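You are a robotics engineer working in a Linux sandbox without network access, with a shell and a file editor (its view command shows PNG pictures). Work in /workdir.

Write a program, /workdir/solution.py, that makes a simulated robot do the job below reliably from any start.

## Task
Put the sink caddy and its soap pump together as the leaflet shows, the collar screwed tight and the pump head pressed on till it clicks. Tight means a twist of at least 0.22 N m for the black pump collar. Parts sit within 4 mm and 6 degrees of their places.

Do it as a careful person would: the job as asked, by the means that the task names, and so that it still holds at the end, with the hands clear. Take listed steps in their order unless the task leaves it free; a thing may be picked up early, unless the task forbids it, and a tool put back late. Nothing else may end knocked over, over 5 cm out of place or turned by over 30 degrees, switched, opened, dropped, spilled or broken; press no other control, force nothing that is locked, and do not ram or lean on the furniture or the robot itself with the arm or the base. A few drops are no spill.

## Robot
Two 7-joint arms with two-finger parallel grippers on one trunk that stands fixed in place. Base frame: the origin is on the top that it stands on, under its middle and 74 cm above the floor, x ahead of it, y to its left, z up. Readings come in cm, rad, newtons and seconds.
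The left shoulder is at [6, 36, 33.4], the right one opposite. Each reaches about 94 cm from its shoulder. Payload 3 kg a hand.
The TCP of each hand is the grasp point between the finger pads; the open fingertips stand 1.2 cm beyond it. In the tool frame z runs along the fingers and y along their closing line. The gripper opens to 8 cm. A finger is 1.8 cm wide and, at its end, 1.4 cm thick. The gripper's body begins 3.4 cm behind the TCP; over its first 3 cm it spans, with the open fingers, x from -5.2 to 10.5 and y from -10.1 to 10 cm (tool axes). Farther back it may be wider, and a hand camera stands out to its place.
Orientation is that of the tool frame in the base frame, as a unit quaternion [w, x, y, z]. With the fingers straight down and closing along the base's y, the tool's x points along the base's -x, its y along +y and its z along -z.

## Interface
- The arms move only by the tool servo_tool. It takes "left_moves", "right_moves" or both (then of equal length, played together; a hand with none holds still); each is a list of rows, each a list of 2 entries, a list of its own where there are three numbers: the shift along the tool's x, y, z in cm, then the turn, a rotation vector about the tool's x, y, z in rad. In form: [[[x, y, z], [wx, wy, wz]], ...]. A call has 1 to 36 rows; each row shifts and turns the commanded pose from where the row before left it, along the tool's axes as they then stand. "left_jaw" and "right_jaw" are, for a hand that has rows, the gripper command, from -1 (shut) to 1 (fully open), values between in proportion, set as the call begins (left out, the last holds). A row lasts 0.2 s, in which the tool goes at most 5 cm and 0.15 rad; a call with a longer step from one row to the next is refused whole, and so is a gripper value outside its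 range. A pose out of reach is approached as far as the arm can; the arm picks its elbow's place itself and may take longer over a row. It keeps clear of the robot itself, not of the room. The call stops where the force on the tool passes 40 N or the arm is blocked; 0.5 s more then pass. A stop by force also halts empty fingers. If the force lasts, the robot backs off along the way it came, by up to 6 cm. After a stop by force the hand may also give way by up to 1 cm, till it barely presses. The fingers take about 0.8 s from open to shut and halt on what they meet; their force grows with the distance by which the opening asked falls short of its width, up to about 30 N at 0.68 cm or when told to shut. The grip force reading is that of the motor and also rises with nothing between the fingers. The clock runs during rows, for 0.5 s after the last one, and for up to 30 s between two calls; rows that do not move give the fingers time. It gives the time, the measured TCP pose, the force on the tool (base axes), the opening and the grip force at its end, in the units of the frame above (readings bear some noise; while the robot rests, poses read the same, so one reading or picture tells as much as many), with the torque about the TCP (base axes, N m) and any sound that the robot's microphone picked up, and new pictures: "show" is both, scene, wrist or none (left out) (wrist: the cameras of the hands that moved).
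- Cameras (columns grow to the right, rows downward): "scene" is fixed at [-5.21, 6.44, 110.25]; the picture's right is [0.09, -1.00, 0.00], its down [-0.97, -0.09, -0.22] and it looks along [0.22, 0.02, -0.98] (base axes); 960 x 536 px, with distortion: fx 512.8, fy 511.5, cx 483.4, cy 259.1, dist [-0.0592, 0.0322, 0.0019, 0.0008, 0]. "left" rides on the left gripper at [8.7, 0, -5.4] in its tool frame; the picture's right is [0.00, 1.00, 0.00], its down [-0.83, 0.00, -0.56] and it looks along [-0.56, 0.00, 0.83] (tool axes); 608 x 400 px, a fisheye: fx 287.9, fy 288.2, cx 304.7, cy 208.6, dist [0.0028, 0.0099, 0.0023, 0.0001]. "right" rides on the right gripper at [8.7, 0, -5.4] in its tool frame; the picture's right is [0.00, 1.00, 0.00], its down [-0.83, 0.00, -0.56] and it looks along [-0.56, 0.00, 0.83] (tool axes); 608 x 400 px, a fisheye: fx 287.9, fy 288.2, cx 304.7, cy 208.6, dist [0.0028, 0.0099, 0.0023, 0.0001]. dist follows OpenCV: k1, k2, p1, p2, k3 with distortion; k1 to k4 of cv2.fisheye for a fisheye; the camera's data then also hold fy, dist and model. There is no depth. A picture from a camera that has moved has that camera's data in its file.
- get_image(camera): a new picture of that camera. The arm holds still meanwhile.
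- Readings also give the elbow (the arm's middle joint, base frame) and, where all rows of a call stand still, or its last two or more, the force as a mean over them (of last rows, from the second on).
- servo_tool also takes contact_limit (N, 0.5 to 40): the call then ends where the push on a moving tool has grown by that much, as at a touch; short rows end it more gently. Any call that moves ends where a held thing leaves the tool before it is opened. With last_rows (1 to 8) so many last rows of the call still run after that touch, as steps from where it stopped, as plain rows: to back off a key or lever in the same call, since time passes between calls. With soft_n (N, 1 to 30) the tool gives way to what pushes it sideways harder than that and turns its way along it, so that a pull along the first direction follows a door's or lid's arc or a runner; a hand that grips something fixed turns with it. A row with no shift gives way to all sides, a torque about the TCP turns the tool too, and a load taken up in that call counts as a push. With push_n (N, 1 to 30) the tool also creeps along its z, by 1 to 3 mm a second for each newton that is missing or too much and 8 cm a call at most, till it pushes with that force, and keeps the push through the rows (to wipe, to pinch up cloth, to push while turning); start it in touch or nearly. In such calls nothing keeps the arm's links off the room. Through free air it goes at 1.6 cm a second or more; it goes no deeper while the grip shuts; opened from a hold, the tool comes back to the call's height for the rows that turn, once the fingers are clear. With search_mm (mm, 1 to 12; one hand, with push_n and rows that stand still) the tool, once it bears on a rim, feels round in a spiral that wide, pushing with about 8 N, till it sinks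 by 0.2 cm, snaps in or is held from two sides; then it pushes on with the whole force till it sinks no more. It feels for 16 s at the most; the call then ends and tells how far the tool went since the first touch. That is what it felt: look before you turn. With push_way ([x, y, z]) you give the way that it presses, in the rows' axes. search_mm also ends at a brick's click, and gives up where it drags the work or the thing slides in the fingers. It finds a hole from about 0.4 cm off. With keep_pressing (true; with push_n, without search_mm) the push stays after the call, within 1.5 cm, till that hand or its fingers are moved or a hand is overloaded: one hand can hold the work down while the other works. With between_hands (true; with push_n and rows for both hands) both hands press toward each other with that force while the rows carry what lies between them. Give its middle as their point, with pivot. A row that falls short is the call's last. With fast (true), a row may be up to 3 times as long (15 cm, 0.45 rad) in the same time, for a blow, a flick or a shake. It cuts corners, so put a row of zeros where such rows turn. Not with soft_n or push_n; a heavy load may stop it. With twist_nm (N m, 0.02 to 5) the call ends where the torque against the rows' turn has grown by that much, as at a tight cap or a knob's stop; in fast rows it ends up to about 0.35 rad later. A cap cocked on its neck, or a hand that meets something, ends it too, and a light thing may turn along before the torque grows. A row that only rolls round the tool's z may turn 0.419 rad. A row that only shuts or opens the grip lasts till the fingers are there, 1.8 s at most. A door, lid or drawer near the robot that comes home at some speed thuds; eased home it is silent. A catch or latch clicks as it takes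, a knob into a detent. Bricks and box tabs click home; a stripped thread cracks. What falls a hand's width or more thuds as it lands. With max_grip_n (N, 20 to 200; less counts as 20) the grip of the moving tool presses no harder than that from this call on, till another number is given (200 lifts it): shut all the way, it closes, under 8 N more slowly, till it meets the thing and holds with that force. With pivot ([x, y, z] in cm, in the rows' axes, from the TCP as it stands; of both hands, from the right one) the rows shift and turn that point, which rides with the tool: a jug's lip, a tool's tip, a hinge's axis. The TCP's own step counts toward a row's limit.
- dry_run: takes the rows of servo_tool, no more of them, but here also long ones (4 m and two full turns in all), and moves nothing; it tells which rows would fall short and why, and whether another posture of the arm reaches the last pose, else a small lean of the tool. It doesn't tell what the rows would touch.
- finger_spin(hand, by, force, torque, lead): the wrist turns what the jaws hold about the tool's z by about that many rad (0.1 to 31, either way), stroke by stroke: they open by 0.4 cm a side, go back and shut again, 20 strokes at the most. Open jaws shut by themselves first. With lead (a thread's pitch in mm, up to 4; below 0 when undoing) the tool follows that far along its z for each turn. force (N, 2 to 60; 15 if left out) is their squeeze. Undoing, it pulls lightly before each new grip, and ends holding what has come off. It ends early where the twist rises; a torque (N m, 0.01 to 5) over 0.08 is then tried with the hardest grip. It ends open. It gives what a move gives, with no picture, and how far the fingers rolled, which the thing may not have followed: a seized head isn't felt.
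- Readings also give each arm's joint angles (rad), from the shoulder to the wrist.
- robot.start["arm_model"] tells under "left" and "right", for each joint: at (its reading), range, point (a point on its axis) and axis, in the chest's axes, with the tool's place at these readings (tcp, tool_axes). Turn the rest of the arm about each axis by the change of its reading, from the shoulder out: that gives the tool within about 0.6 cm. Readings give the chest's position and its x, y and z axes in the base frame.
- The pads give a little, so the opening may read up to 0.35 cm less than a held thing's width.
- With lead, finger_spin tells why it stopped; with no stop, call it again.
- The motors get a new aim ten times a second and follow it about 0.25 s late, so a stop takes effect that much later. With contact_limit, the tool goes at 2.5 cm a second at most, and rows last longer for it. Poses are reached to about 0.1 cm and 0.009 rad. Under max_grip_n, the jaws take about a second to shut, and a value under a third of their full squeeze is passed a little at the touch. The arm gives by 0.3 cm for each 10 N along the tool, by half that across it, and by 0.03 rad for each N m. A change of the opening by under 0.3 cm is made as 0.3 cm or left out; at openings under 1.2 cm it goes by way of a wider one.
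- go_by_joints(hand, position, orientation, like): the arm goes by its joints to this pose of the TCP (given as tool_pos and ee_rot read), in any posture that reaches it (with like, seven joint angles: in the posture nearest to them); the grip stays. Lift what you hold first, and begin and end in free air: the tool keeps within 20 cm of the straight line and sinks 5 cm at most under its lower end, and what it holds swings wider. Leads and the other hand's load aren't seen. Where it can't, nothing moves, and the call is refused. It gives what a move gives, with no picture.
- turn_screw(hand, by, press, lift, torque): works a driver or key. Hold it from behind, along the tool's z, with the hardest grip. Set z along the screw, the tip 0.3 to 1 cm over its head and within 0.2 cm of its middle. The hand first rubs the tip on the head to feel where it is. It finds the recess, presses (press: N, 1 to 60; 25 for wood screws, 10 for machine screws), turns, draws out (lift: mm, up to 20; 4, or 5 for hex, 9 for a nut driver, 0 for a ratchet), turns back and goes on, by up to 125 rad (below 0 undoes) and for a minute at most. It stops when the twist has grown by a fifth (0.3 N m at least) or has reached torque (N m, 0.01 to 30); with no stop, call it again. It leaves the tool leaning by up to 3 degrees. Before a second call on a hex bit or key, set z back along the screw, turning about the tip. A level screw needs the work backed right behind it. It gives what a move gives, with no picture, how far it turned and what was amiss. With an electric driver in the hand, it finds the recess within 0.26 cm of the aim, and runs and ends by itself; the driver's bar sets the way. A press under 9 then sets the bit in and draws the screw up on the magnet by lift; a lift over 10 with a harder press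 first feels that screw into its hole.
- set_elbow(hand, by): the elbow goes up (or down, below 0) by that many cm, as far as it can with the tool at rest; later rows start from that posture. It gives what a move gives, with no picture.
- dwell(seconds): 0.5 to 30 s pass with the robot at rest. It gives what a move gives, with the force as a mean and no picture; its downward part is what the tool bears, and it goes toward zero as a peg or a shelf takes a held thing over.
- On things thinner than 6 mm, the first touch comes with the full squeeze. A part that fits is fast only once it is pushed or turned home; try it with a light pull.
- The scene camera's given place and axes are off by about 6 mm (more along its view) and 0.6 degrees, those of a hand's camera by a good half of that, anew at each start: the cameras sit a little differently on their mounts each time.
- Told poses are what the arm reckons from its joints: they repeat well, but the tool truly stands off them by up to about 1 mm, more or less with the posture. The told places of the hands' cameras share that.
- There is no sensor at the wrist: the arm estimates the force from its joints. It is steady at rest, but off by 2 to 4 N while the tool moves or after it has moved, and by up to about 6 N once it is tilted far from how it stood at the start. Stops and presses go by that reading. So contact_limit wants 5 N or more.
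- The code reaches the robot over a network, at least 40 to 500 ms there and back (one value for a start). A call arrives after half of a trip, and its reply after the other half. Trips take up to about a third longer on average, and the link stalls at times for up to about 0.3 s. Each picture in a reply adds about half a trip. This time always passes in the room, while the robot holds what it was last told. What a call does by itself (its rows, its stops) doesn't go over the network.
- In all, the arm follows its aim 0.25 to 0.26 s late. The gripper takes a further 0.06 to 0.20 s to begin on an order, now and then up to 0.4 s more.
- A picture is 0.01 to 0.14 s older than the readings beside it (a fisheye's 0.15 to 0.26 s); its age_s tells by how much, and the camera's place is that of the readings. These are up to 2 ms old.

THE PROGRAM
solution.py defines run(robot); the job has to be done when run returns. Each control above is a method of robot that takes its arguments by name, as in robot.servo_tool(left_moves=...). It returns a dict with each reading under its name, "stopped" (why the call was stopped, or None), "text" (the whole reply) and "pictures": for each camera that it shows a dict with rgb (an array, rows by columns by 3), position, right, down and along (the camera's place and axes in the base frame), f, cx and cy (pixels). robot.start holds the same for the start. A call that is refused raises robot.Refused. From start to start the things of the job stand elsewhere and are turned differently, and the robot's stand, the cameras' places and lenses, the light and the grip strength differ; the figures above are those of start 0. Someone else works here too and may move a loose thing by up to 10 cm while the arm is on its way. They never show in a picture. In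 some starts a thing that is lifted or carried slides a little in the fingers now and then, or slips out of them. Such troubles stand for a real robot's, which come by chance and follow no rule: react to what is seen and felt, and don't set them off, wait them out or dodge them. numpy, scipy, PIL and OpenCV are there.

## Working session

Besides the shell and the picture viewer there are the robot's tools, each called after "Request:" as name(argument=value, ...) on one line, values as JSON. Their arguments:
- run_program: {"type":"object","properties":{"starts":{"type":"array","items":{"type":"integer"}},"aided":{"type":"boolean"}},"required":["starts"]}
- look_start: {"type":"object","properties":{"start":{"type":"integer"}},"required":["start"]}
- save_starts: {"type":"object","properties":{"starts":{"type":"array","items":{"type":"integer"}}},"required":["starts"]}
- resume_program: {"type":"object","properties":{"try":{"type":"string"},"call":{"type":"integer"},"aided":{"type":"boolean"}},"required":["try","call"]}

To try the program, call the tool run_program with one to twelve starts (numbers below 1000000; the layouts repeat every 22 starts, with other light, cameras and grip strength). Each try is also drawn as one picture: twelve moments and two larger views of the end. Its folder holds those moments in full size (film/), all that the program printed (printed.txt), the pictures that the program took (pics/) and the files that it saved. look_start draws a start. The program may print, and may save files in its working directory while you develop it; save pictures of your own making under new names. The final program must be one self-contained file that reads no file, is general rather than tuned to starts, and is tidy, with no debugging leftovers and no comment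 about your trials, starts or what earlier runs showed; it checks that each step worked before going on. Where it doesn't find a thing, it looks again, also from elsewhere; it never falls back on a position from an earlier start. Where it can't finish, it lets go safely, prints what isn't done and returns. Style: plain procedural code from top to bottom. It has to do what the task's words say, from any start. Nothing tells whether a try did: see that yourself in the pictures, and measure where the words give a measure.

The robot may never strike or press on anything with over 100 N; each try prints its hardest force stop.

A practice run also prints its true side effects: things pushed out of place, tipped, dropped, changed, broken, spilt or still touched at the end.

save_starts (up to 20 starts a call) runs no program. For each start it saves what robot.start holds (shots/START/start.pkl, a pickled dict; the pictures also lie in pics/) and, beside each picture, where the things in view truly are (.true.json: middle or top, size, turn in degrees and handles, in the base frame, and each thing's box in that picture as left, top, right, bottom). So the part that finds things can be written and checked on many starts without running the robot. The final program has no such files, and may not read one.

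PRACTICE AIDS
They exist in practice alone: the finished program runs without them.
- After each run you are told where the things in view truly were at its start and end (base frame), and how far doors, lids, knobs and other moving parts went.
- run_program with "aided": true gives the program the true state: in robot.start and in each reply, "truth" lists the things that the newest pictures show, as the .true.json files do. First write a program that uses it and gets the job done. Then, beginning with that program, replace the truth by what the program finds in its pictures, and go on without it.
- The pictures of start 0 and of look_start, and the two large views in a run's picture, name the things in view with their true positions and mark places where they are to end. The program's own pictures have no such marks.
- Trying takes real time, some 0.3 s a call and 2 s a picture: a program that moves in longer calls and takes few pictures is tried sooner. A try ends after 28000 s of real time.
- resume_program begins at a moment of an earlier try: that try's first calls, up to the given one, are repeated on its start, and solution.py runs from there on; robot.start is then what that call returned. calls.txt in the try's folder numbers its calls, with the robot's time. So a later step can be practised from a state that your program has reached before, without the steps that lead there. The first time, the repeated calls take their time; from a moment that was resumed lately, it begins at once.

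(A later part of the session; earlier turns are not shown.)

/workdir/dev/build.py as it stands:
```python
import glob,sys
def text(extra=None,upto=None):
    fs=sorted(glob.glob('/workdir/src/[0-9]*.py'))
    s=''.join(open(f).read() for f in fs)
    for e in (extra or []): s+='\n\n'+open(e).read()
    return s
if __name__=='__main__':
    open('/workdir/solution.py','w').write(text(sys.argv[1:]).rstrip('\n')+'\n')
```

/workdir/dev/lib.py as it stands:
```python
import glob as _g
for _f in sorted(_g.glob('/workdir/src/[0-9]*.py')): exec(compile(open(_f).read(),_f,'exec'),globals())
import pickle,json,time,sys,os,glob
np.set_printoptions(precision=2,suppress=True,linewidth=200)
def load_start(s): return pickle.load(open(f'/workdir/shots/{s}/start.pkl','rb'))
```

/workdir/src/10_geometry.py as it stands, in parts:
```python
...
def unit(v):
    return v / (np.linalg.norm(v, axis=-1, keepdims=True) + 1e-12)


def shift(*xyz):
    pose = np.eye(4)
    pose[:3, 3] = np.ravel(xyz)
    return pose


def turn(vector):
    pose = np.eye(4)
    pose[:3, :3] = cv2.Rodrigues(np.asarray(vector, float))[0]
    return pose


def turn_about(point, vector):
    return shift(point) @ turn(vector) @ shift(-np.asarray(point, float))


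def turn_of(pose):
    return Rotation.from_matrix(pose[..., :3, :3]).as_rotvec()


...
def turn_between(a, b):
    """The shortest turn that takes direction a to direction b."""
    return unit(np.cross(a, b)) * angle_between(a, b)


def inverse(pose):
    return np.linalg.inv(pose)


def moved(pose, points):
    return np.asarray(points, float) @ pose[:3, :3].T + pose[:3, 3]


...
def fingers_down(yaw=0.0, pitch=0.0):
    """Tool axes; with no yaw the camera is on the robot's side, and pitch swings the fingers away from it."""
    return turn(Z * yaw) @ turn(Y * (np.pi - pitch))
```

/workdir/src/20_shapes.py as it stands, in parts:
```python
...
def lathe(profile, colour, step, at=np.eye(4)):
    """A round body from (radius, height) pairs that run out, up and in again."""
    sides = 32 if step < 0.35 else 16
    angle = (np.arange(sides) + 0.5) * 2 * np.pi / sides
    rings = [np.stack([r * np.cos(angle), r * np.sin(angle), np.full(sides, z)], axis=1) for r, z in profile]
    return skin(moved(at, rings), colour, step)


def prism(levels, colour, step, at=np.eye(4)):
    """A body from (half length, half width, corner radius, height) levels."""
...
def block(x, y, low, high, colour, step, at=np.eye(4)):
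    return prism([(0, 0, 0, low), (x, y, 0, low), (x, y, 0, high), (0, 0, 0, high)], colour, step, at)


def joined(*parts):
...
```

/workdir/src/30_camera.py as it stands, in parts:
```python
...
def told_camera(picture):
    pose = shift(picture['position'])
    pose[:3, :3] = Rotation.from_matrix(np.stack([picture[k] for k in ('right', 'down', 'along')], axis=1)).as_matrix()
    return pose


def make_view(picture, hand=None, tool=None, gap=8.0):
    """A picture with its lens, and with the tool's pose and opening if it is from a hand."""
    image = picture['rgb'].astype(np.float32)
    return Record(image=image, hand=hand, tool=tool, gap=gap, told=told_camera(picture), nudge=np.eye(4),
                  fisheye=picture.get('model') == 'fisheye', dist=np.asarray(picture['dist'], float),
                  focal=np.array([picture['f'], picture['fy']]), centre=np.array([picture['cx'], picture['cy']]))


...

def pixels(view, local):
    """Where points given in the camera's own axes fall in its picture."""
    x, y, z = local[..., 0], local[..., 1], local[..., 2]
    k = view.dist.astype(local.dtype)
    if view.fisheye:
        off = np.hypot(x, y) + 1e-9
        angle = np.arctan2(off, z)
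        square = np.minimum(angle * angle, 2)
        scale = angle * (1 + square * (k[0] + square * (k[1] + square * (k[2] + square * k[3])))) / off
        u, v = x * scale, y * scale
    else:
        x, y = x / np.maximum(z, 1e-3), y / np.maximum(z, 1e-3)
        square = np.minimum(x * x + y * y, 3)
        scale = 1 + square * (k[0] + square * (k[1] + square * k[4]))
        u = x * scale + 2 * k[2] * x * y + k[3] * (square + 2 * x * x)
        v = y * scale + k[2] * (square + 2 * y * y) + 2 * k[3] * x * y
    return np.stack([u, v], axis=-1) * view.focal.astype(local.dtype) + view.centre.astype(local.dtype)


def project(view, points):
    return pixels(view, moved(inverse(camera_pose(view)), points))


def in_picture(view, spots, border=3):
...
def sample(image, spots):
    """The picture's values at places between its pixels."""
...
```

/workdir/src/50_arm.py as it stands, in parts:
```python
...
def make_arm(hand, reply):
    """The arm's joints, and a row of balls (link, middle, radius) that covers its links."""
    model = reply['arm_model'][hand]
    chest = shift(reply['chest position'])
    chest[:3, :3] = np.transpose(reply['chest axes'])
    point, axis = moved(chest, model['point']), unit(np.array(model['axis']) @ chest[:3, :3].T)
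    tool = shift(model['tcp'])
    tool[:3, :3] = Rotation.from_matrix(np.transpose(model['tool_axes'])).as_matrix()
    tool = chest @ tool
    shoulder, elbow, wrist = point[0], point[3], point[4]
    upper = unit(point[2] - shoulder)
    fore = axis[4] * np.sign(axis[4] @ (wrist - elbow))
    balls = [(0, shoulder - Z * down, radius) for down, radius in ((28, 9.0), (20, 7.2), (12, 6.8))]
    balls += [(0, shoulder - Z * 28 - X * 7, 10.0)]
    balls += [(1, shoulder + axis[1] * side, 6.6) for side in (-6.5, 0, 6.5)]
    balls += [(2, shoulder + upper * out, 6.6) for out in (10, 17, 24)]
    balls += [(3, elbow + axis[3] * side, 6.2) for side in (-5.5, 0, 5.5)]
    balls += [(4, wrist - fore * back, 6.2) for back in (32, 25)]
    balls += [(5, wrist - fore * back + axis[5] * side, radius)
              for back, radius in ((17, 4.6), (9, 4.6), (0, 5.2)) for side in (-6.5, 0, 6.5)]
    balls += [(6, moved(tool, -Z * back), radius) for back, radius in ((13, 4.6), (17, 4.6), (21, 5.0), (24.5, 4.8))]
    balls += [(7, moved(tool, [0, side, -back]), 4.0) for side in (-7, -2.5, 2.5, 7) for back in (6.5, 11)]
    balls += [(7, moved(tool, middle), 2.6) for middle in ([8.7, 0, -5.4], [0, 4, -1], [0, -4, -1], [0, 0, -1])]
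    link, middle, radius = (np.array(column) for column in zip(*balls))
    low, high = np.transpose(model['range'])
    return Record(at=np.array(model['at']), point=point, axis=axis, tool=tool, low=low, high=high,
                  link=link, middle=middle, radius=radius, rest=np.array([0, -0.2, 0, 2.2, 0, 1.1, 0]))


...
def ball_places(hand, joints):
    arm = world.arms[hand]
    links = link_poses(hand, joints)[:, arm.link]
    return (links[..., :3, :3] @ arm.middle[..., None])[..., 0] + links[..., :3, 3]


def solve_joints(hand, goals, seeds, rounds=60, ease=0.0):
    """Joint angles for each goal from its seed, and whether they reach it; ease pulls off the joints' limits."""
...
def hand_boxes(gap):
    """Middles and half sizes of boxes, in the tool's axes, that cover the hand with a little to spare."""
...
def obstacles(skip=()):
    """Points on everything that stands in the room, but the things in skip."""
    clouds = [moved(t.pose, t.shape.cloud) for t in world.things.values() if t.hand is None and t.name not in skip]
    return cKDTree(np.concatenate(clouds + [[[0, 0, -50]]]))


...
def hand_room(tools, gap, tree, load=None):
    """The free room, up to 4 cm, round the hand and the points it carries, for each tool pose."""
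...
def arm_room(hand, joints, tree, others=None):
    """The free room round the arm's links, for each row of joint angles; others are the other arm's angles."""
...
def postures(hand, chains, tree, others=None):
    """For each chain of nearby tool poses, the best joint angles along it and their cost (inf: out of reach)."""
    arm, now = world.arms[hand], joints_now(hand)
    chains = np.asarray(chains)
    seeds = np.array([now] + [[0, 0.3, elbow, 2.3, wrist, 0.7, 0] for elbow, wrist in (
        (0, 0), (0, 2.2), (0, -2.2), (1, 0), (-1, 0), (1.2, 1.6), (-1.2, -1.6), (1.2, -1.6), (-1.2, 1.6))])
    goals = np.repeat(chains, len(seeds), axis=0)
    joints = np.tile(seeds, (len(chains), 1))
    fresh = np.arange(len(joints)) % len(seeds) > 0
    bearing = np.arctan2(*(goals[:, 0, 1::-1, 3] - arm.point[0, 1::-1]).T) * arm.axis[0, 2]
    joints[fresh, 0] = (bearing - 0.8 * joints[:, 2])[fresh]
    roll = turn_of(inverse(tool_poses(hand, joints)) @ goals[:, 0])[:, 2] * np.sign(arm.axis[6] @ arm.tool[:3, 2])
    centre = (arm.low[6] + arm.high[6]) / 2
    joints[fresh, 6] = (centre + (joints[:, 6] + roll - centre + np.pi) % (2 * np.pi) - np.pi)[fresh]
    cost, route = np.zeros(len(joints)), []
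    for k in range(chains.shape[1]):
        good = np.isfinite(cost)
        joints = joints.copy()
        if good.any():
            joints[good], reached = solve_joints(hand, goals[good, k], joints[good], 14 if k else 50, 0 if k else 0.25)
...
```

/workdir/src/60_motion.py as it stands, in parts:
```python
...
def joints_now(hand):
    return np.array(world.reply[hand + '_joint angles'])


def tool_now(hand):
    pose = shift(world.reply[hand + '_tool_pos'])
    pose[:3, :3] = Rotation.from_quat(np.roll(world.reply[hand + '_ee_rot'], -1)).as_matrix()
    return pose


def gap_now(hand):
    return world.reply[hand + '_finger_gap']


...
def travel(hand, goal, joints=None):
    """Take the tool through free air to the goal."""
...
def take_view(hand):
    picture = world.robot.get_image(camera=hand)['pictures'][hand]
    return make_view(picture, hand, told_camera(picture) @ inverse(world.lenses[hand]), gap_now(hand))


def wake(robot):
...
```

```bash
cd /workdir
cat > /tmp/t1.py <<'EOF'
exec(open('/workdir/dev/lib.py').read())
np.set_printoptions(precision=2)
d=load_start(15); wake(Record(start=d)); 
tree=obstacles();rng=np.random.default_rng(0)
def report(h,p,wall,others):
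    world.walls=(76,wall);a=world.arms[h]
    N=5000
    yaw=rng.uniform(-np.pi,np.pi,N);pit=rng.uniform(-45,20,N)*DEG
    G=np.array([shift(*p,1.8)@fingers_down(y,t) for y,t in zip(yaw,pit)])
    q,ok=solve_joints(h,G,rng.uniform(a.low,a.high,(N,7)),70,0.1)
    q,yaw,pit=q[ok],yaw[ok],pit[ok]
    if not len(q): print(h,p,'none');return
    room=arm_room(h,q,tree,others);m=np.minimum(q-a.low,a.high-q).min(1)
    print(h,p,'ik',len(q),'min|pitch|',np.abs(pit).min()/DEG//1,'free',(room>0).sum(),'>-2:',(room>-2).sum())
    sc=np.minimum(room,1.5)+np.minimum(m,0.15)*10-np.abs(pit)*3
    for k in np.argsort(-sc)[:2]: print('    ',int(yaw[k]/DEG),int(pit[k]/DEG),'room %.1f margin %.2f'%(room[k],m[k]),q[k])
awayL=np.array([-0.3,-0.2,0,1.6,0,1.7,0]);awayR=np.array([-0.3,-0.2,0,1.6,0,1.7,0])
for p,w in (((17.1,43.4),66),((13.1,54.8),76),((14.7,50.1),71),((15.9,23.7),55),((18.4,33.3),71),((25.6,34.3),71),((15.9,45.1),71),((18,36.1),71),((19.3,41.7),76)):
    report('left',p,w,awayR); report('right',p,w,awayL)
EOF
python3 /tmp/t1.py
```

```text
left (17.1, 43.4) ik 557 min|pitch| 0.0 free 64 >-2: 174
     -157 12 room 1.7 margin 0.20 [-0.55  0.4   0.25  2.84  2.56 -0.15  0.65]
     -145 8 room 1.8 margin 0.12 [-0.69  0.34 -0.23  2.92 -2.41 -0.05 -1.03]
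right (17.1, 43.4) ik 956 min|pitch| 0.0 free 0 >-2: 2
     -14 -26 room -2.2 margin 0.19 [-1.97 -1.54 -2.54  0.48 -0.15  1.19  1.53]
     -17 -39 room -1.7 margin 0.17 [1.16 1.55 0.51 0.47 0.18 1.2  1.41]
left (13.1, 54.8) ik 1690 min|pitch| 0.0 free 1145 >-2: 1639
     131 0 room 1.6 margin 0.16 [-0.7   0.3  -0.14  2.88  2.23  0.06 -0.78]
     -165 0 room 2.2 margin 0.21 [-1.49  0.31 -0.01  2.83 -2.4   0.   -1.99]
right (13.1, 54.8) none
left (14.7, 50.1) ik 894 min|pitch| 0.0 free 217 >-2: 524
     -124 0 room 2.9 margin 0.15 [-1.35  0.3   0.05  2.89 -2.58  0.04 -0.9 ]
     -142 0 room 2.9 margin 0.13 [-1.4   0.3   0.08  2.9  -2.53  0.05 -1.28]
right (14.7, 50.1) ik 80 min|pitch| 24.0 free 0 >-2: 0
     -95 -37 room -5.9 margin 0.20 [-2.05 -1.53 -2.4   0.82 -1.28  0.41 -2.61]
     -83 -38 room -5.9 margin 0.20 [ 1.09  1.53  0.72  0.84 -0.93  0.34 -3.1 ]
left (15.9, 23.7) ik 787 min|pitch| 0.0 free 165 >-2: 322
     150 5 room 2.5 margin 0.17 [ 0.62  0.34 -0.05  2.87 -2.55 -0.04 -0.53]
     111 5 room 3.1 margin 0.15 [ 0.87  0.32 -0.24  2.89 -2.41 -0.03 -1.29]
right (15.9, 23.7) ik 2237 min|pitch| 0.0 free 136 >-2: 327
     120 5 room 1.4 margin 0.22 [-2.64 -1.03 -2.24  1.93 -1.15  0.72 -0.04]
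     141 7 room 2.0 margin 0.15 [-2.71 -1.11 -2.17  1.91 -1.19  0.78 -0.42]
left (18.4, 33.3) ik 522 min|pitch| 0.0 free 32 >-2: 93
     163 17 room 1.7 margin 0.16 [ 0.73  0.53 -0.73  2.88 -2.14 -0.31 -1.29]
     169 12 room 1.5 margin 0.12 [ 0.08  0.38  0.43  2.91  2.31 -0.12  1.17]
right (18.4, 33.3) ik 2123 min|pitch| 0.0 free 9 >-2: 101
     168 12 room 0.0 margin 0.28 [ 0.55  1.45  1.17  1.42 -1.17  1.09 -1.13]
     170 13 room 0.1 margin 0.31 [ 0.56  1.42  1.12  1.42 -1.09  1.06 -1.19]
left (25.6, 34.3) ik 1303 min|pitch| 0.0 free 650 >-2: 960
     175 0 room 6.9 margin 0.23 [ 0.29  0.32  0.04  2.81  2.56 -0.02  0.82]
     33 0 room 2.4 margin 0.20 [ 0.45  0.31 -0.06  2.84  2.43  0.02 -1.46]
right (25.6, 34.3) ik 1926 min|pitch| 0.0 free 445 >-2: 842
     -142 0 room 1.6 margin 0.30 [ 0.61  1.43  1.12  1.27 -1.29  1.2  -2.  ]
     145 0 room 3.1 margin 0.44 [-2.42 -1.25 -2.28  1.29 -0.99  1.03 -0.81]
left (15.9, 45.1) ik 540 min|pitch| 0.0 free 85 >-2: 193
     -144 9 room 1.7 margin 0.15 [-0.7   0.36 -0.28  2.89 -2.52 -0.07 -0.98]
     -149 9 room 1.5 margin 0.17 [-0.63  0.37 -0.3   2.87 -2.58 -0.09 -0.95]
right (15.9, 45.1) ik 570 min|pitch| 5.0 free 0 >-2: 0
     -24 -33 room -4.0 margin 0.21 [ 1.11  1.52  0.69  0.6  -0.13  1.03  1.65]
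     -25 -44 room -3.4 margin 0.14 [ 1.55  1.59 -0.88  0.55  1.77  1.33  1.3 ]
left (18, 36.1) ik 436 min|pitch| 0.0 free 13 >-2: 90
     173 12 room 0.6 margin 0.16 [ 0.15  0.4  -0.34  2.87 -2.57 -0.12 -0.89]
     174 13 room 0.8 margin 0.13 [-0.09  0.41  0.41  2.9   2.34 -0.15  1.03]
right (18, 36.1) ik 1892 min|pitch| 0.0 free 0 >-2: 39
     -178 10 room -0.8 margin 0.44 [-2.34 -1.29 -2.27  1.24 -0.79  1.03 -1.49]
     175 16 room -0.5 margin 0.30 [-2.2  -1.14 -2.56  1.28 -0.32  0.9  -1.62]
left (19.3, 41.7) ik 608 min|pitch| 0.0 free 119 >-2: 254
     -159 3 room 2.2 margin 0.13 [-0.13  0.31  0.01  2.91  2.63  0.02  0.75]
     -166 5 room 2.1 margin 0.14 [-0.54  0.32 -0.13  2.9  -2.55 -0.01 -1.01]
right (19.3, 41.7) ik 1246 min|pitch| 0.0 free 1 >-2: 28
     168 19 room -0.2 margin 0.26 [-2.14 -1.47 -2.32  0.75 -0.54  1.14 -1.52]
     169 13 room -1.2 margin 0.17 [-2.19 -1.56 -2.04  0.74 -0.96  1.22 -1.41]
```

```bash
cd /workdir; python3 - <<'EOF'
import re
s=open('src/50_arm.py').read()
old=s[s.index("    seeds = np.array([now] + "):s.index("    roll = turn_of(inverse(tool_poses")]
new='''    seeds = np.array([now, [0, 0, 0, 2.3, 0, 0.8, 0]] + [np.array(seed) * [side, 1, side, 1, side, 1, 1] for side in (-1, 1) for seed in (
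        [-0.2, 0.35, 0, 2.85, 2.55, -0.05, 0], [-0.4, 0.3, 0, 2.8, 1.5, 0, 0], [-0.8, 0.3, 1, 2.3, 0, 0.7, 0],
        [-0.9, 0.8, 1.2, 2.0, -1.2, 0.9, 0])])
    goals = np.repeat(chains, len(seeds), axis=0)
    joints = np.tile(seeds, (len(chains), 1))
    fresh = np.arange(len(joints)) % len(seeds) > 0
    bearing = np.arctan2(*(goals[:, 0, 1::-1, 3] - arm.point[0, 1::-1]).T) * arm.axis[0, 2]
    joints[fresh, 0] += bearing[fresh]
'''
s=s.replace(old,new).replace("((13, 4.6), (17, 4.6), (21, 5.0), (24.5, 4.8))","((13, 4.6), (17, 4.6), (21, 5.0), (26, 4.8))")
open('src/50_arm.py','w').write(s)
s=open('src/60_motion.py').read()
s=s.replace('''    return make_view(picture, hand, told_camera(picture) @ inverse(world.lenses[hand]), gap_now(hand))
''','''    return make_view(picture, hand)
''')
open('src/60_motion.py','w').write(s)
s=open('src/30_camera.py').read()
old=s[s.index("def make_view"):s.index("def pixels")]
new='''def make_view(picture, hand=None):
    """A picture with its lens, its edges, and how both arms stood when it was taken."""
    view = Record(image=picture['rgb'].astype(np.float32), hand=hand, told=told_camera(picture), nudge=np.eye(4),
                  fisheye=picture.get('model') == 'fisheye', dist=np.asarray(picture['dist'], float),
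                  focal=np.array([picture['f'], picture['fy']]), centre=np.array([picture['cx'], picture['cy']]),
                  tools={h: tool_now(h) for h in HANDS}, gaps={h: gap_now(h) for h in HANDS},
                  joints={h: joints_now(h) for h in HANDS}, strokes=None, colours=None)
    if hand:
        view.tools[hand] = view.told @ inverse(world.lenses[hand])
    smooth = cv2.GaussianBlur(view.image, (0, 0), 0.7)
    bands = smooth @ np.float32([[0.3, 0.9, 0.45], [0.5, -0.9, 0.45], [0.2, 0, -0.9]])
    light = cv2.GaussianBlur(bands[..., 0], (0, 0), 2.5)[..., None] * 0.6 + 0.25 * np.percentile(bands[..., 0], 90)
    du, dv = (cv2.Scharr(bands, -1, k, 1 - k) / 32 / light for k in (1, 0))
    view.slopes = np.stack([(du * du).sum(axis=2), (du * dv).sum(axis=2), (dv * dv).sum(axis=2)], axis=2)
    view.grain = max(0.004, np.sqrt(np.percentile((view.slopes[..., 0] + view.slopes[..., 2])[40:-40, 80:-80], 35)))
    return view


def camera_pose(view):
    if view.hand is None:
        return view.told
    return view.tools[view.hand] @ view.nudge @ world.mounts[view.hand] @ world.lenses[view.hand]


'''
s=s.replace(old,new)
open('src/30_camera.py','w').write(s)
EOF
cat > src/22_models.py <<'EOF'
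COLOURS = ('pale', 'blue', 'green', 'orange', 'wood', 'gold', 'red', 'black', 'steel', 'stone')
BOARD_TOP, BASE_TOP = 0.8, 2.4
D = dict(by=9.8, bx=-1.7, bh=2.95, bz=0.8, gx=-1.8, gy=1.2, ghx=2.95, ghy=4.15, gz=1.4, cx=-1.8, cy=-8.4, cr=2.95, cz=1.0,
         sx=3.8, sy1=4.8, sy2=-11.5, sh=0.76, sz=0.6, Bx=5.7, By=14.0, Bz=2.4,
         bw=2.8, bt=10.0, bc=0.4, nr=1.42, ni=1.12, nz=11.6,
         tr=0.35, tz=6.2, yr=1.07, fz0=10.2, fz1=10.45, fr=1.45, yi=0.82, yz=11.8,
         pr=0.75, pz=0.9, ps=0.42, ph=4.4, kr=1.85, kh=2.8, ki=0.5, hr=1.3, hh=2.4, hsr=0.38, hz=1.7, hl=4.0, hl2=4.9, hz2=1.2,
         oz=11.6, orr=0.6, rr=0.5, rl=18.6, rk=0.9, ur=2.8, ui=2.5, uh=4.2, uf=0.4, sw=0.37, sp=0.6,
         w1=2.05, wz1=2.4, w2=2.3, wz2=3.4, w3=1.1, wz3=4.6, w4=1.65, wz4=6.2, w5=1.1, wz5=7.3)


def make_shape(name, step):
    """The thing's shape, sampled about every step cm; it stands on z = 0."""
    d = Record(**D)
    if name == 'base':
        hollows = [prism([(x + 0.3, y + 0.3, 0, d.Bz), (x, y, 0, d.Bz), (x, y, 0, floor), (0, 0, 0, floor)], 'green', step, shift(cx, cy, 0))
                   for cx, cy, x, y, floor in ((d.bx, d.by, d.bh, d.bh, d.bz), (d.gx, d.gy, d.ghx, d.ghy, d.gz),
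                                               (d.sx, d.sy1, d.sh, d.sh, d.sz), (d.sx, d.sy2, d.sh, d.sh, d.sz))]
        return joined(prism([(0, 0, 0, 0), (d.Bx, d.By, 0, 0), (d.Bx, d.By, 0, d.Bz), (d.Bx - 0.8, d.By - 0.8, 0, d.Bz)], 'green', step),
                      lathe([(d.cr + 0.8, d.Bz), (d.cr, d.Bz), (d.cr, d.cz), (0, d.cz)], 'green', step, shift(d.cx, d.cy, 0)), *hollows)
    if name == 'bottle':
        return joined(prism([(0, 0, 0, 0), (d.bw - d.bc, d.bw - d.bc, 0.01, 0), (d.bw, d.bw, d.bc, d.bc), (d.bw, d.bw, d.bc, d.bt - d.bc),
                             (d.bw - 0.3 * d.bc, d.bw - 0.3 * d.bc, 0.7 * d.bc, d.bt - 0.3 * d.bc), (d.bw - d.bc, d.bw - d.bc, 0.01, d.bt), (0, 0, 0, d.bt)], 'pale', step),
                      lathe([(d.nr, d.bt), (d.nr, d.nz), (d.ni, d.nz), (d.ni, d.bt)], 'pale', step))
    if name == 'barrel':
        return joined(lathe([(0, 0), (d.tr, 0), (d.tr, d.tz), (d.yr, d.tz), (d.yr, d.fz0), (d.fr, d.fz0), (d.fr, d.fz1), (d.yr, d.fz1),
                             (d.yr, d.yz), (d.yi, d.yz), (d.yi, 7)], 'pale', step))
    if name == 'ball':
        return joined(lathe([(0.7 * np.sin(a), 0.7 - 0.7 * np.cos(a)) for a in np.linspace(0, np.pi, 13 if step < 0.35 else 7)], 'steel', step))
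    if name == 'spring':
        return joined(lathe([(0, 0), (0.75, 0), (0.75, 2.2), (0, 2.2)], 'gold', step))
    if name == 'plunger':
        return joined(lathe([(0, 0), (d.pr, 0), (d.pr, d.pz), (0, d.pz)], 'red', step),
                      lathe([(d.ps, d.pz), (d.ps, d.ph), (0, d.ph)], 'steel', step))
    if name == 'collar':
        return joined(lathe([(1.5, 2), (1.5, 0), (d.kr, 0), (d.kr, d.kh), (d.ki, d.kh), (d.ki, 2)], 'black', step))
    if name == 'head':
        return joined(lathe([(0, 0), (d.hr, 0), (d.hr, d.hh), (0, d.hh)], 'steel', step),
                      rod([-d.hr + 0.1, 0, d.hz], [-d.hl, 0, d.hz], d.hsr, 'steel', step),
                      rod([-d.hl, 0, d.hz], [-d.hl2, 0, d.hz2], d.hsr, 'steel', step))
    if name == 'post':
        return joined(block(0.7, 0.7, 0, 13, 'wood', step),
                      lathe([(0.69, 0.71), (d.orr, 0.71), (d.orr, -0.71), (0.69, -0.71)], 'wood', step, shift(0, 0, d.oz) @ turn(X * np.pi / 2)))
    if name == 'rail':
        return joined(lathe([(0, 0), (d.rr, 0), (d.rr, d.rl)], 'steel', step),
                      lathe([(0, d.rl), (d.rk, d.rl), (d.rk, 20.1), (0, 20.1)], 'black', step))
    if name == 'cup':
        return joined(lathe([(0, 0), (d.ur, 0), (d.ur, d.uh), (d.ui, d.uh), (d.ui, d.uf), (0, d.uf)], 'orange', step))
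    if name == 'grid':
        return joined(block(2.8, 4.0, 0, d.sp, 'wood', step),
                      *[block(2.8, d.sw, d.sp, 1.4, 'wood', step, shift(0, y, 0)) for y in np.linspace(d.sw - 4, 4 - d.sw, 5)])
    if name == 'brush':
        return joined(lathe([(0, 0), (d.w1, 0), (d.w1, d.wz1), (d.w2, d.wz1), (d.w2, d.wz2), (d.w3, d.wz3), (d.w4, d.wz4), (d.w5, d.wz5), (0, d.wz5)], 'wood', step))
    if name == 'stone':
        return joined(block(1.9, 3.1, 0, 2.6, 'stone', step))
    if name == 'pump board':
        return joined(block(13.8, 11.5, 0, BOARD_TOP, 'blue', step),
                      lathe([(0.75, 0.8), (0.75, 5), (0.5, 5), (0.5, 3)], 'blue', step, shift(8.5, -7.2, 0)))
    if name == 'caddy board':
        return joined(block(13.8, 11.5, 0, BOARD_TOP, 'blue', step), block(1.6, 5.2, 0.8, 2.6, 'blue', step, shift(9.5, 3, 0)))
    if name == 'leaflet':
        return joined(block(0.2, 21, 0, 32.7, 'pale', step, turn(Y * 0.63)))


def rod(start, end, radius, colour, step):
    length = np.linalg.norm(np.subtract(end, start))
    return lathe([(0, 0), (radius, 0), (radius, length), (0, length)], colour, step,
                 shift(start) @ turn(turn_between(Z, np.subtract(end, start))))


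def make_thing(name, pose):
    kind = name.rstrip(' 12')
    if kind not in SHAPES:
        fine, rough = (0.5, 1.5) if kind in ('pump board', 'caddy board', 'leaflet') else (0.25, 0.6)
        SHAPES[kind] = make_shape(kind, fine), make_shape(kind, rough)
    return Record(name=name, kind=kind, shape=SHAPES[kind][0], rough=SHAPES[kind][1], pose=pose, hand=None)


SHAPES = {}


EOF
cat > src/35_fit.py <<'EOF'
# ---------------------------------------------------------------- fitting shapes to the edges in pictures

def parent_pose(thing, view):
    if thing.hand is None:
        return np.eye(4)
    return view.tools[thing.hand] @ (view.nudge if thing.hand == view.hand else np.eye(4))


def behind_triangles(points, eye, triangles):
    rays = (points - eye).astype(np.float32)
    a, b, c = np.swapaxes(triangles - eye, 0, 1).astype(np.float32)
    volume = np.sum(a * np.cross(b, c), axis=1)
    one, two, three = (rays @ (np.cross(p, q) * np.sign(volume)[:, None]).T for p, q in ((a, b), (b, c), (c, a)))
    return ((one > 0) & (two > 0) & (three > 0) & (one + two + three > np.abs(volume))).any(axis=1)


def behind_robot(points, eye, view):
    """Which points an arm or a hand hides from the eye."""
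    hidden = np.zeros(len(points), bool)
    rays = points - eye
    for hand in HANDS:
        arm = world.arms[hand]
        balls, radii = ball_places(hand, view.joints[hand])[0, arm.link < 7] - eye, arm.radius[arm.link < 7]
        along = np.clip(rays @ balls.T / np.sum(rays * rays, axis=1)[:, None], 0, 1)
        hidden |= (np.linalg.norm(rays[:, None] * along[..., None] - balls, axis=2) < radii - 0.5).any(axis=1)
        middles, halves = hand_boxes(view.gaps[hand])
        start = moved(inverse(view.tools[hand]), eye)
        outside = (np.abs(start - middles) > halves + 0.5).any(axis=1)
        way = (rays @ view.tools[hand][:3, :3])[:, None] + 1e-9
        ends = [((middles + side * halves)[outside] - start) / way for side in (-1, 1)]
        enter, leave = np.minimum(*ends).max(axis=2), np.maximum(*ends).min(axis=2)
        hidden |= ((enter < leave) & (enter < 0.99) & (leave > 0)).any(axis=1)
    return hidden


def in_sight(points, view, things):
    """Which points are in the picture and not hidden by the robot or by these things."""
    eye = camera_pose(view)[:3, 3]
    seen = in_picture(view, project(view, points)) & ~behind_robot(points, eye, view)
    for thing in things:
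        pose = parent_pose(thing, view) @ thing.pose
        middle = moved(pose, thing.shape.middle) - eye
        reach = np.linalg.norm(middle)
        near = seen.copy()
        if reach > thing.shape.radius:
            near &= unit(points - eye) @ middle > np.sqrt(reach ** 2 - thing.shape.radius ** 2)
        if near.any():
            seen[near] = ~behind_triangles(points[near], eye, moved(pose, thing.rough.triangles))
    return seen


def with_neighbours(things):
    names = [thing.name for thing in things]
    return list(things) + [t for t in world.things.values() if t.name not in names and 'board' not in t.name]


def outline(thing, view, things):
    """The thing's edge samples (place and stretch, in its own axes) that the view should show."""
    pose = parent_pose(thing, view) @ thing.pose
    place, span, one, two = np.swapaxes(thing.shape.edges, 0, 1)
    toward = unit(moved(inverse(pose), camera_pose(view)[:3, 3]) - place)
    first, second = np.sum(one * toward, axis=1) > 0, np.sum(two * toward, axis=1) > 0
    keep = np.flatnonzero((first != second) | (thing.shape.sharp & first & second))
    lifted = place[keep] + 0.12 * toward[keep] + 0.05 * unit(one + two)[keep]
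    keep = keep[in_sight(moved(pose, lifted), view, things)] if len(keep) else keep
    return place[keep], span[keep]


def edge_strength(view, spots, normals):
    """How strongly the picture changes along the normals (and not across them), in grains."""
    uu, uv, vv = np.moveaxis(sample(view.slopes, spots), -1, 0)
    u, v = normals[..., 0], normals[..., 1]
    along = np.maximum(u * u * uu + 2 * u * v * uv + v * v * vv, 0)
    return np.sqrt(along) / view.grain, np.sqrt(np.maximum(uu + vv - along, 0)) / view.grain


def find_edges(thing, view, samples, reach):
    """For each edge sample, the nearest clear edge of the picture within reach pixels."""
    pose = parent_pose(thing, view) @ thing.pose
    points = moved(pose, samples[0])
    spots = project(view, points)
    stretch = project(view, moved(pose, samples[0] + samples[1] * 0.1)) - spots
    normals = unit(stretch) @ [[0, 1], [-1, 0]]
    offsets = np.arange(-np.ceil(reach) - 1, np.ceil(reach) + 1.1)
    strength, across = edge_strength(view, spots[:, None] + normals[:, None] * offsets[:, None], normals[:, None])
    low, here, high = strength[:, :-2], strength[:, 1:-1], strength[:, 2:]
    place = offsets[1:-1] + np.clip((low - high) / (2 * np.minimum(low + high - 2 * here, -1e-6)), -0.5, 0.5)
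    clear = np.maximum(here - 1.5 * across[:, 1:-1] - 1, 0) * ((here > low) & (here >= high))
    clear = clear / (clear + 2.5)
    best = (clear * np.exp(-0.5 * (place / (0.7 * reach)) ** 2)).argmax(axis=1)
    rows = np.arange(len(best))
    return Record(points=points, spots=spots, normals=normals, offset=place[rows, best], clear=clear[rows, best],
                  length=np.minimum(np.linalg.norm(stretch, axis=1) * 10, 8))


def loosen(holder, key, pivot, spread):
    """Let the pose holder.key change in a fit: about the pivot, by about spread (3 shifts, 3 turns) in its parent's axes."""
    start = vars(holder)[key] if isinstance(holder, Record) else holder[key]
    return Record(owner=holder, slot=vars(holder) if isinstance(holder, Record) else holder, key=key, start=start,
                  pivot=moved(inverse(start), pivot), weight=1 / np.asarray(spread, float) ** 2)


def loosen_thing(thing, spread):
    return loosen(thing, 'pose', np.zeros(3) if thing.hand else moved(thing.pose, thing.shape.middle), spread)


def adjust(things, views, loose, reaches=(6, 4, 2.5, 1.5)):
    """Move what is loose (things, views' nudges, cameras' mounts) till the things' outlines lie on the pictures' edges."""
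    size = 6 * len(loose)
    blockers = with_neighbours(things)
    for reach in reaches:
        sights = [(thing, view, outline(thing, view, blockers)) for thing in things for view in views]
        for _ in range(3):
            matrix = np.diag(np.concatenate([part.weight for part in loose]))
            pivots = [moved(part.slot[part.key], part.pivot) for part in loose]
            pull = -matrix @ np.concatenate([[*(pivot - moved(part.start, part.pivot)), *turn_of(part.slot[part.key] @ inverse(part.start))]
                                             for part, pivot in zip(loose, pivots)])
            rates, offsets, weights = [np.zeros((0, size))], [[]], [[]]
            for thing, view, samples in sights:
                if len(samples[0]) == 0:
                    continue
                found = find_edges(thing, view, samples, reach)
                slope = np.stack([np.sum((project(view, found.points + 0.01 * axis) - found.spots) * found.normals, axis=1)
                                  for axis in np.eye(3)], axis=1) / 0.01
                rate = np.zeros((len(slope), size))
                for k, (part, pivot) in enumerate(zip(loose, pivots)):
                    if part.owner is thing:
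                        parent, sign = parent_pose(thing, view), 1
                    elif (part.owner is view and thing.hand != view.hand) or (part.owner is world.mounts and part.key == view.hand):
                        parent, sign = view.tools[view.hand], -1
                    else:
                        continue
                    lever = np.cross(found.points - moved(parent, pivot), slope)
                    rate[:, 6 * k:6 * k + 6] = sign * np.hstack([slope @ parent[:3, :3], lever @ parent[:3, :3]])
                rates.append(rate)
                offsets.append(found.offset)
                weights.append(found.clear * found.length / 4)
            rates, offsets, weights = np.vstack(rates), np.concatenate(offsets), np.concatenate(weights)
            step = np.zeros(size)
            for _ in range(4):
                trust = weights / (1 + ((offsets - rates @ step) / (0.4 * reach)) ** 2) ** 2 / (0.5 + 0.25 * reach) ** 2
                step = np.linalg.solve(matrix + (rates.T * trust) @ rates, pull + (rates.T * trust) @ offsets)
            for part, pivot, change in zip(loose, pivots, step.reshape(-1, 6)):
                part.slot[part.key] = shift(change[:3]) @ turn_about(pivot, change[3:]) @ part.slot[part.key]


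def edge_support(thing, views, things=()):
    """The share of the thing's outline that the pictures bear out, and that outline's length in pixels."""
    blockers = with_neighbours([thing, *things])
    good = length = 0.0
    for view in views:
        samples = outline(thing, view, blockers)
        if len(samples[0]):
            found = find_edges(thing, view, samples, 2)
            good += np.sum(found.length * np.minimum(found.clear * 2, 1) * np.exp(-0.5 * (found.offset / 1.1) ** 2))
            length += found.length.sum()
    return good / (length + 5), length


EOF
cat > dev/collect.py <<'EOF'
import pickle, time
NAMES={'square soap bottle':'bottle','white pump barrel':'barrel','steel valve ball':'ball','pump spring':'spring','pump plunger':'plunger','square rail post':'post','steel cloth rail':'rail','slatted drip grid':'grid','scouring stone':'stone','orange brush cup':'cup','wooden palm brush':'brush','black pump collar':'collar','steel pump head':'head','caddy leaflet':'leaflet','blue pump board':'pump board','blue caddy board':'caddy board','green caddy base':'base'}
def truth_things(truth):
    out={}
    for t in truth:
        n=NAMES[t['name']]
        if n=='post': n='post 2' if 'post 1' in out else 'post 1'
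        th=make_thing(n,np.eye(4))
        R=turn(Z*(t['yaw']+90)*DEG)
        if t['tilt']>60 and n!='ball': R=turn(Z*t['yaw']*DEG)@turn(X*np.pi/2)
        th.pose=shift(t['centre'])@R@shift(-th.shape.middle)
        out[n]=th
    return out
def save_view(hand,tag):
    r=world.robot.get_image(camera=hand)
    pickle.dump(dict(pic=r['pictures'][hand],r={k:v for k,v in world.reply.items() if k!='pictures'},truth=r.get('truth'),hand=hand,tag=tag),open('v%03d.pkl'%world.n,'wb'));print('snap',world.n,tag);world.n+=1
def aim(hand,target,opts,tag):
    tree=obstacles()
    G=[]
    for d,yaw,pitch in opts:
        R=fingers_down(yaw*DEG,pitch*DEG);c=R@world.lenses[hand]
        G.append(shift(np.array(target)-c[:3,2]*d-c[:3,3])@R)
    G=np.array(G);room=hand_room(G,8,tree)
    r,c=postures(hand,G[:,None],tree)
    c=c+np.arange(len(c))*0.7+np.where(room>1,0,np.inf)
    if not np.isfinite(c.min()): print('no view',tag);return
    k=c.argmin()
    try:
        t=time.time();travel(hand,G[k],r[k,0])
    except Trouble as e: print('TROUBLE',tag,e);return
    print(tag,opts[k],'dq',np.abs(joints_now(hand)-r[k,0]).max().round(3),'err',(tool_now(hand)-G[k])[:3,3].round(2),r[k,0].round(1),round(time.time()-t,1),world.reply['t'])
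    save_view(hand,tag)
def run(robot):
    print(time.time())
    wake(robot);world.n=0
    world.things=T=truth_things(robot.start['truth'])
    pickle.dump({k:v for k,v in robot.start.items()},open('start.pkl','wb'))
    b=moved(T['barrel'].pose,[0,0,0])+[-11.3,-21.8,-0.8]
    T['base']=make_thing('base',shift(b));world.walls=(b[0]+41,b[1]+59)
    if 'caddy board' not in T: T['caddy board']=make_thing('caddy board',shift(b+[2.8,-29,0]))
    def park(h):
        s=1 if h=='left' else -1
        travel(h,shift(42,s*38,42)@fingers_down(0))
    park('right');park('left')
    for h,names in (('left',['bottle','barrel','ball','spring','plunger','collar','head']),('right',['post 1','rail','cup','grid','brush','stone'])):
        for yaw,p,d in ((0,-30,22),(90,0,22),(-90,0,22),(0,10,20),(180,-10,22),(45,-20,17)):
            aim(h,b+[0,0,2],[(d,yaw,p),(d+4,yaw,p)],'base')
        for n in names:
            if n not in T: continue
            c=moved(T[n].pose,T[n].shape.middle); d0=12+T[n].shape.radius*0.8
            if n=='barrel': c=c+[0,0,3];d0=14
            for ys,ps in (((0,30,-30),(15,5,-5)),((90,120,60),(15,5,-5)),((-90,-120,-60),(15,0,-15)),((180,150,-150),(-10,0,10))):
                aim(h,c,[(d0+e,y,p) for e in (0,3,7) for y in ys for p in ps],n)
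        park(h)
    print(time.time())
EOF
python3 dev/build.py dev/collect.py
```

```text
(no output)
```

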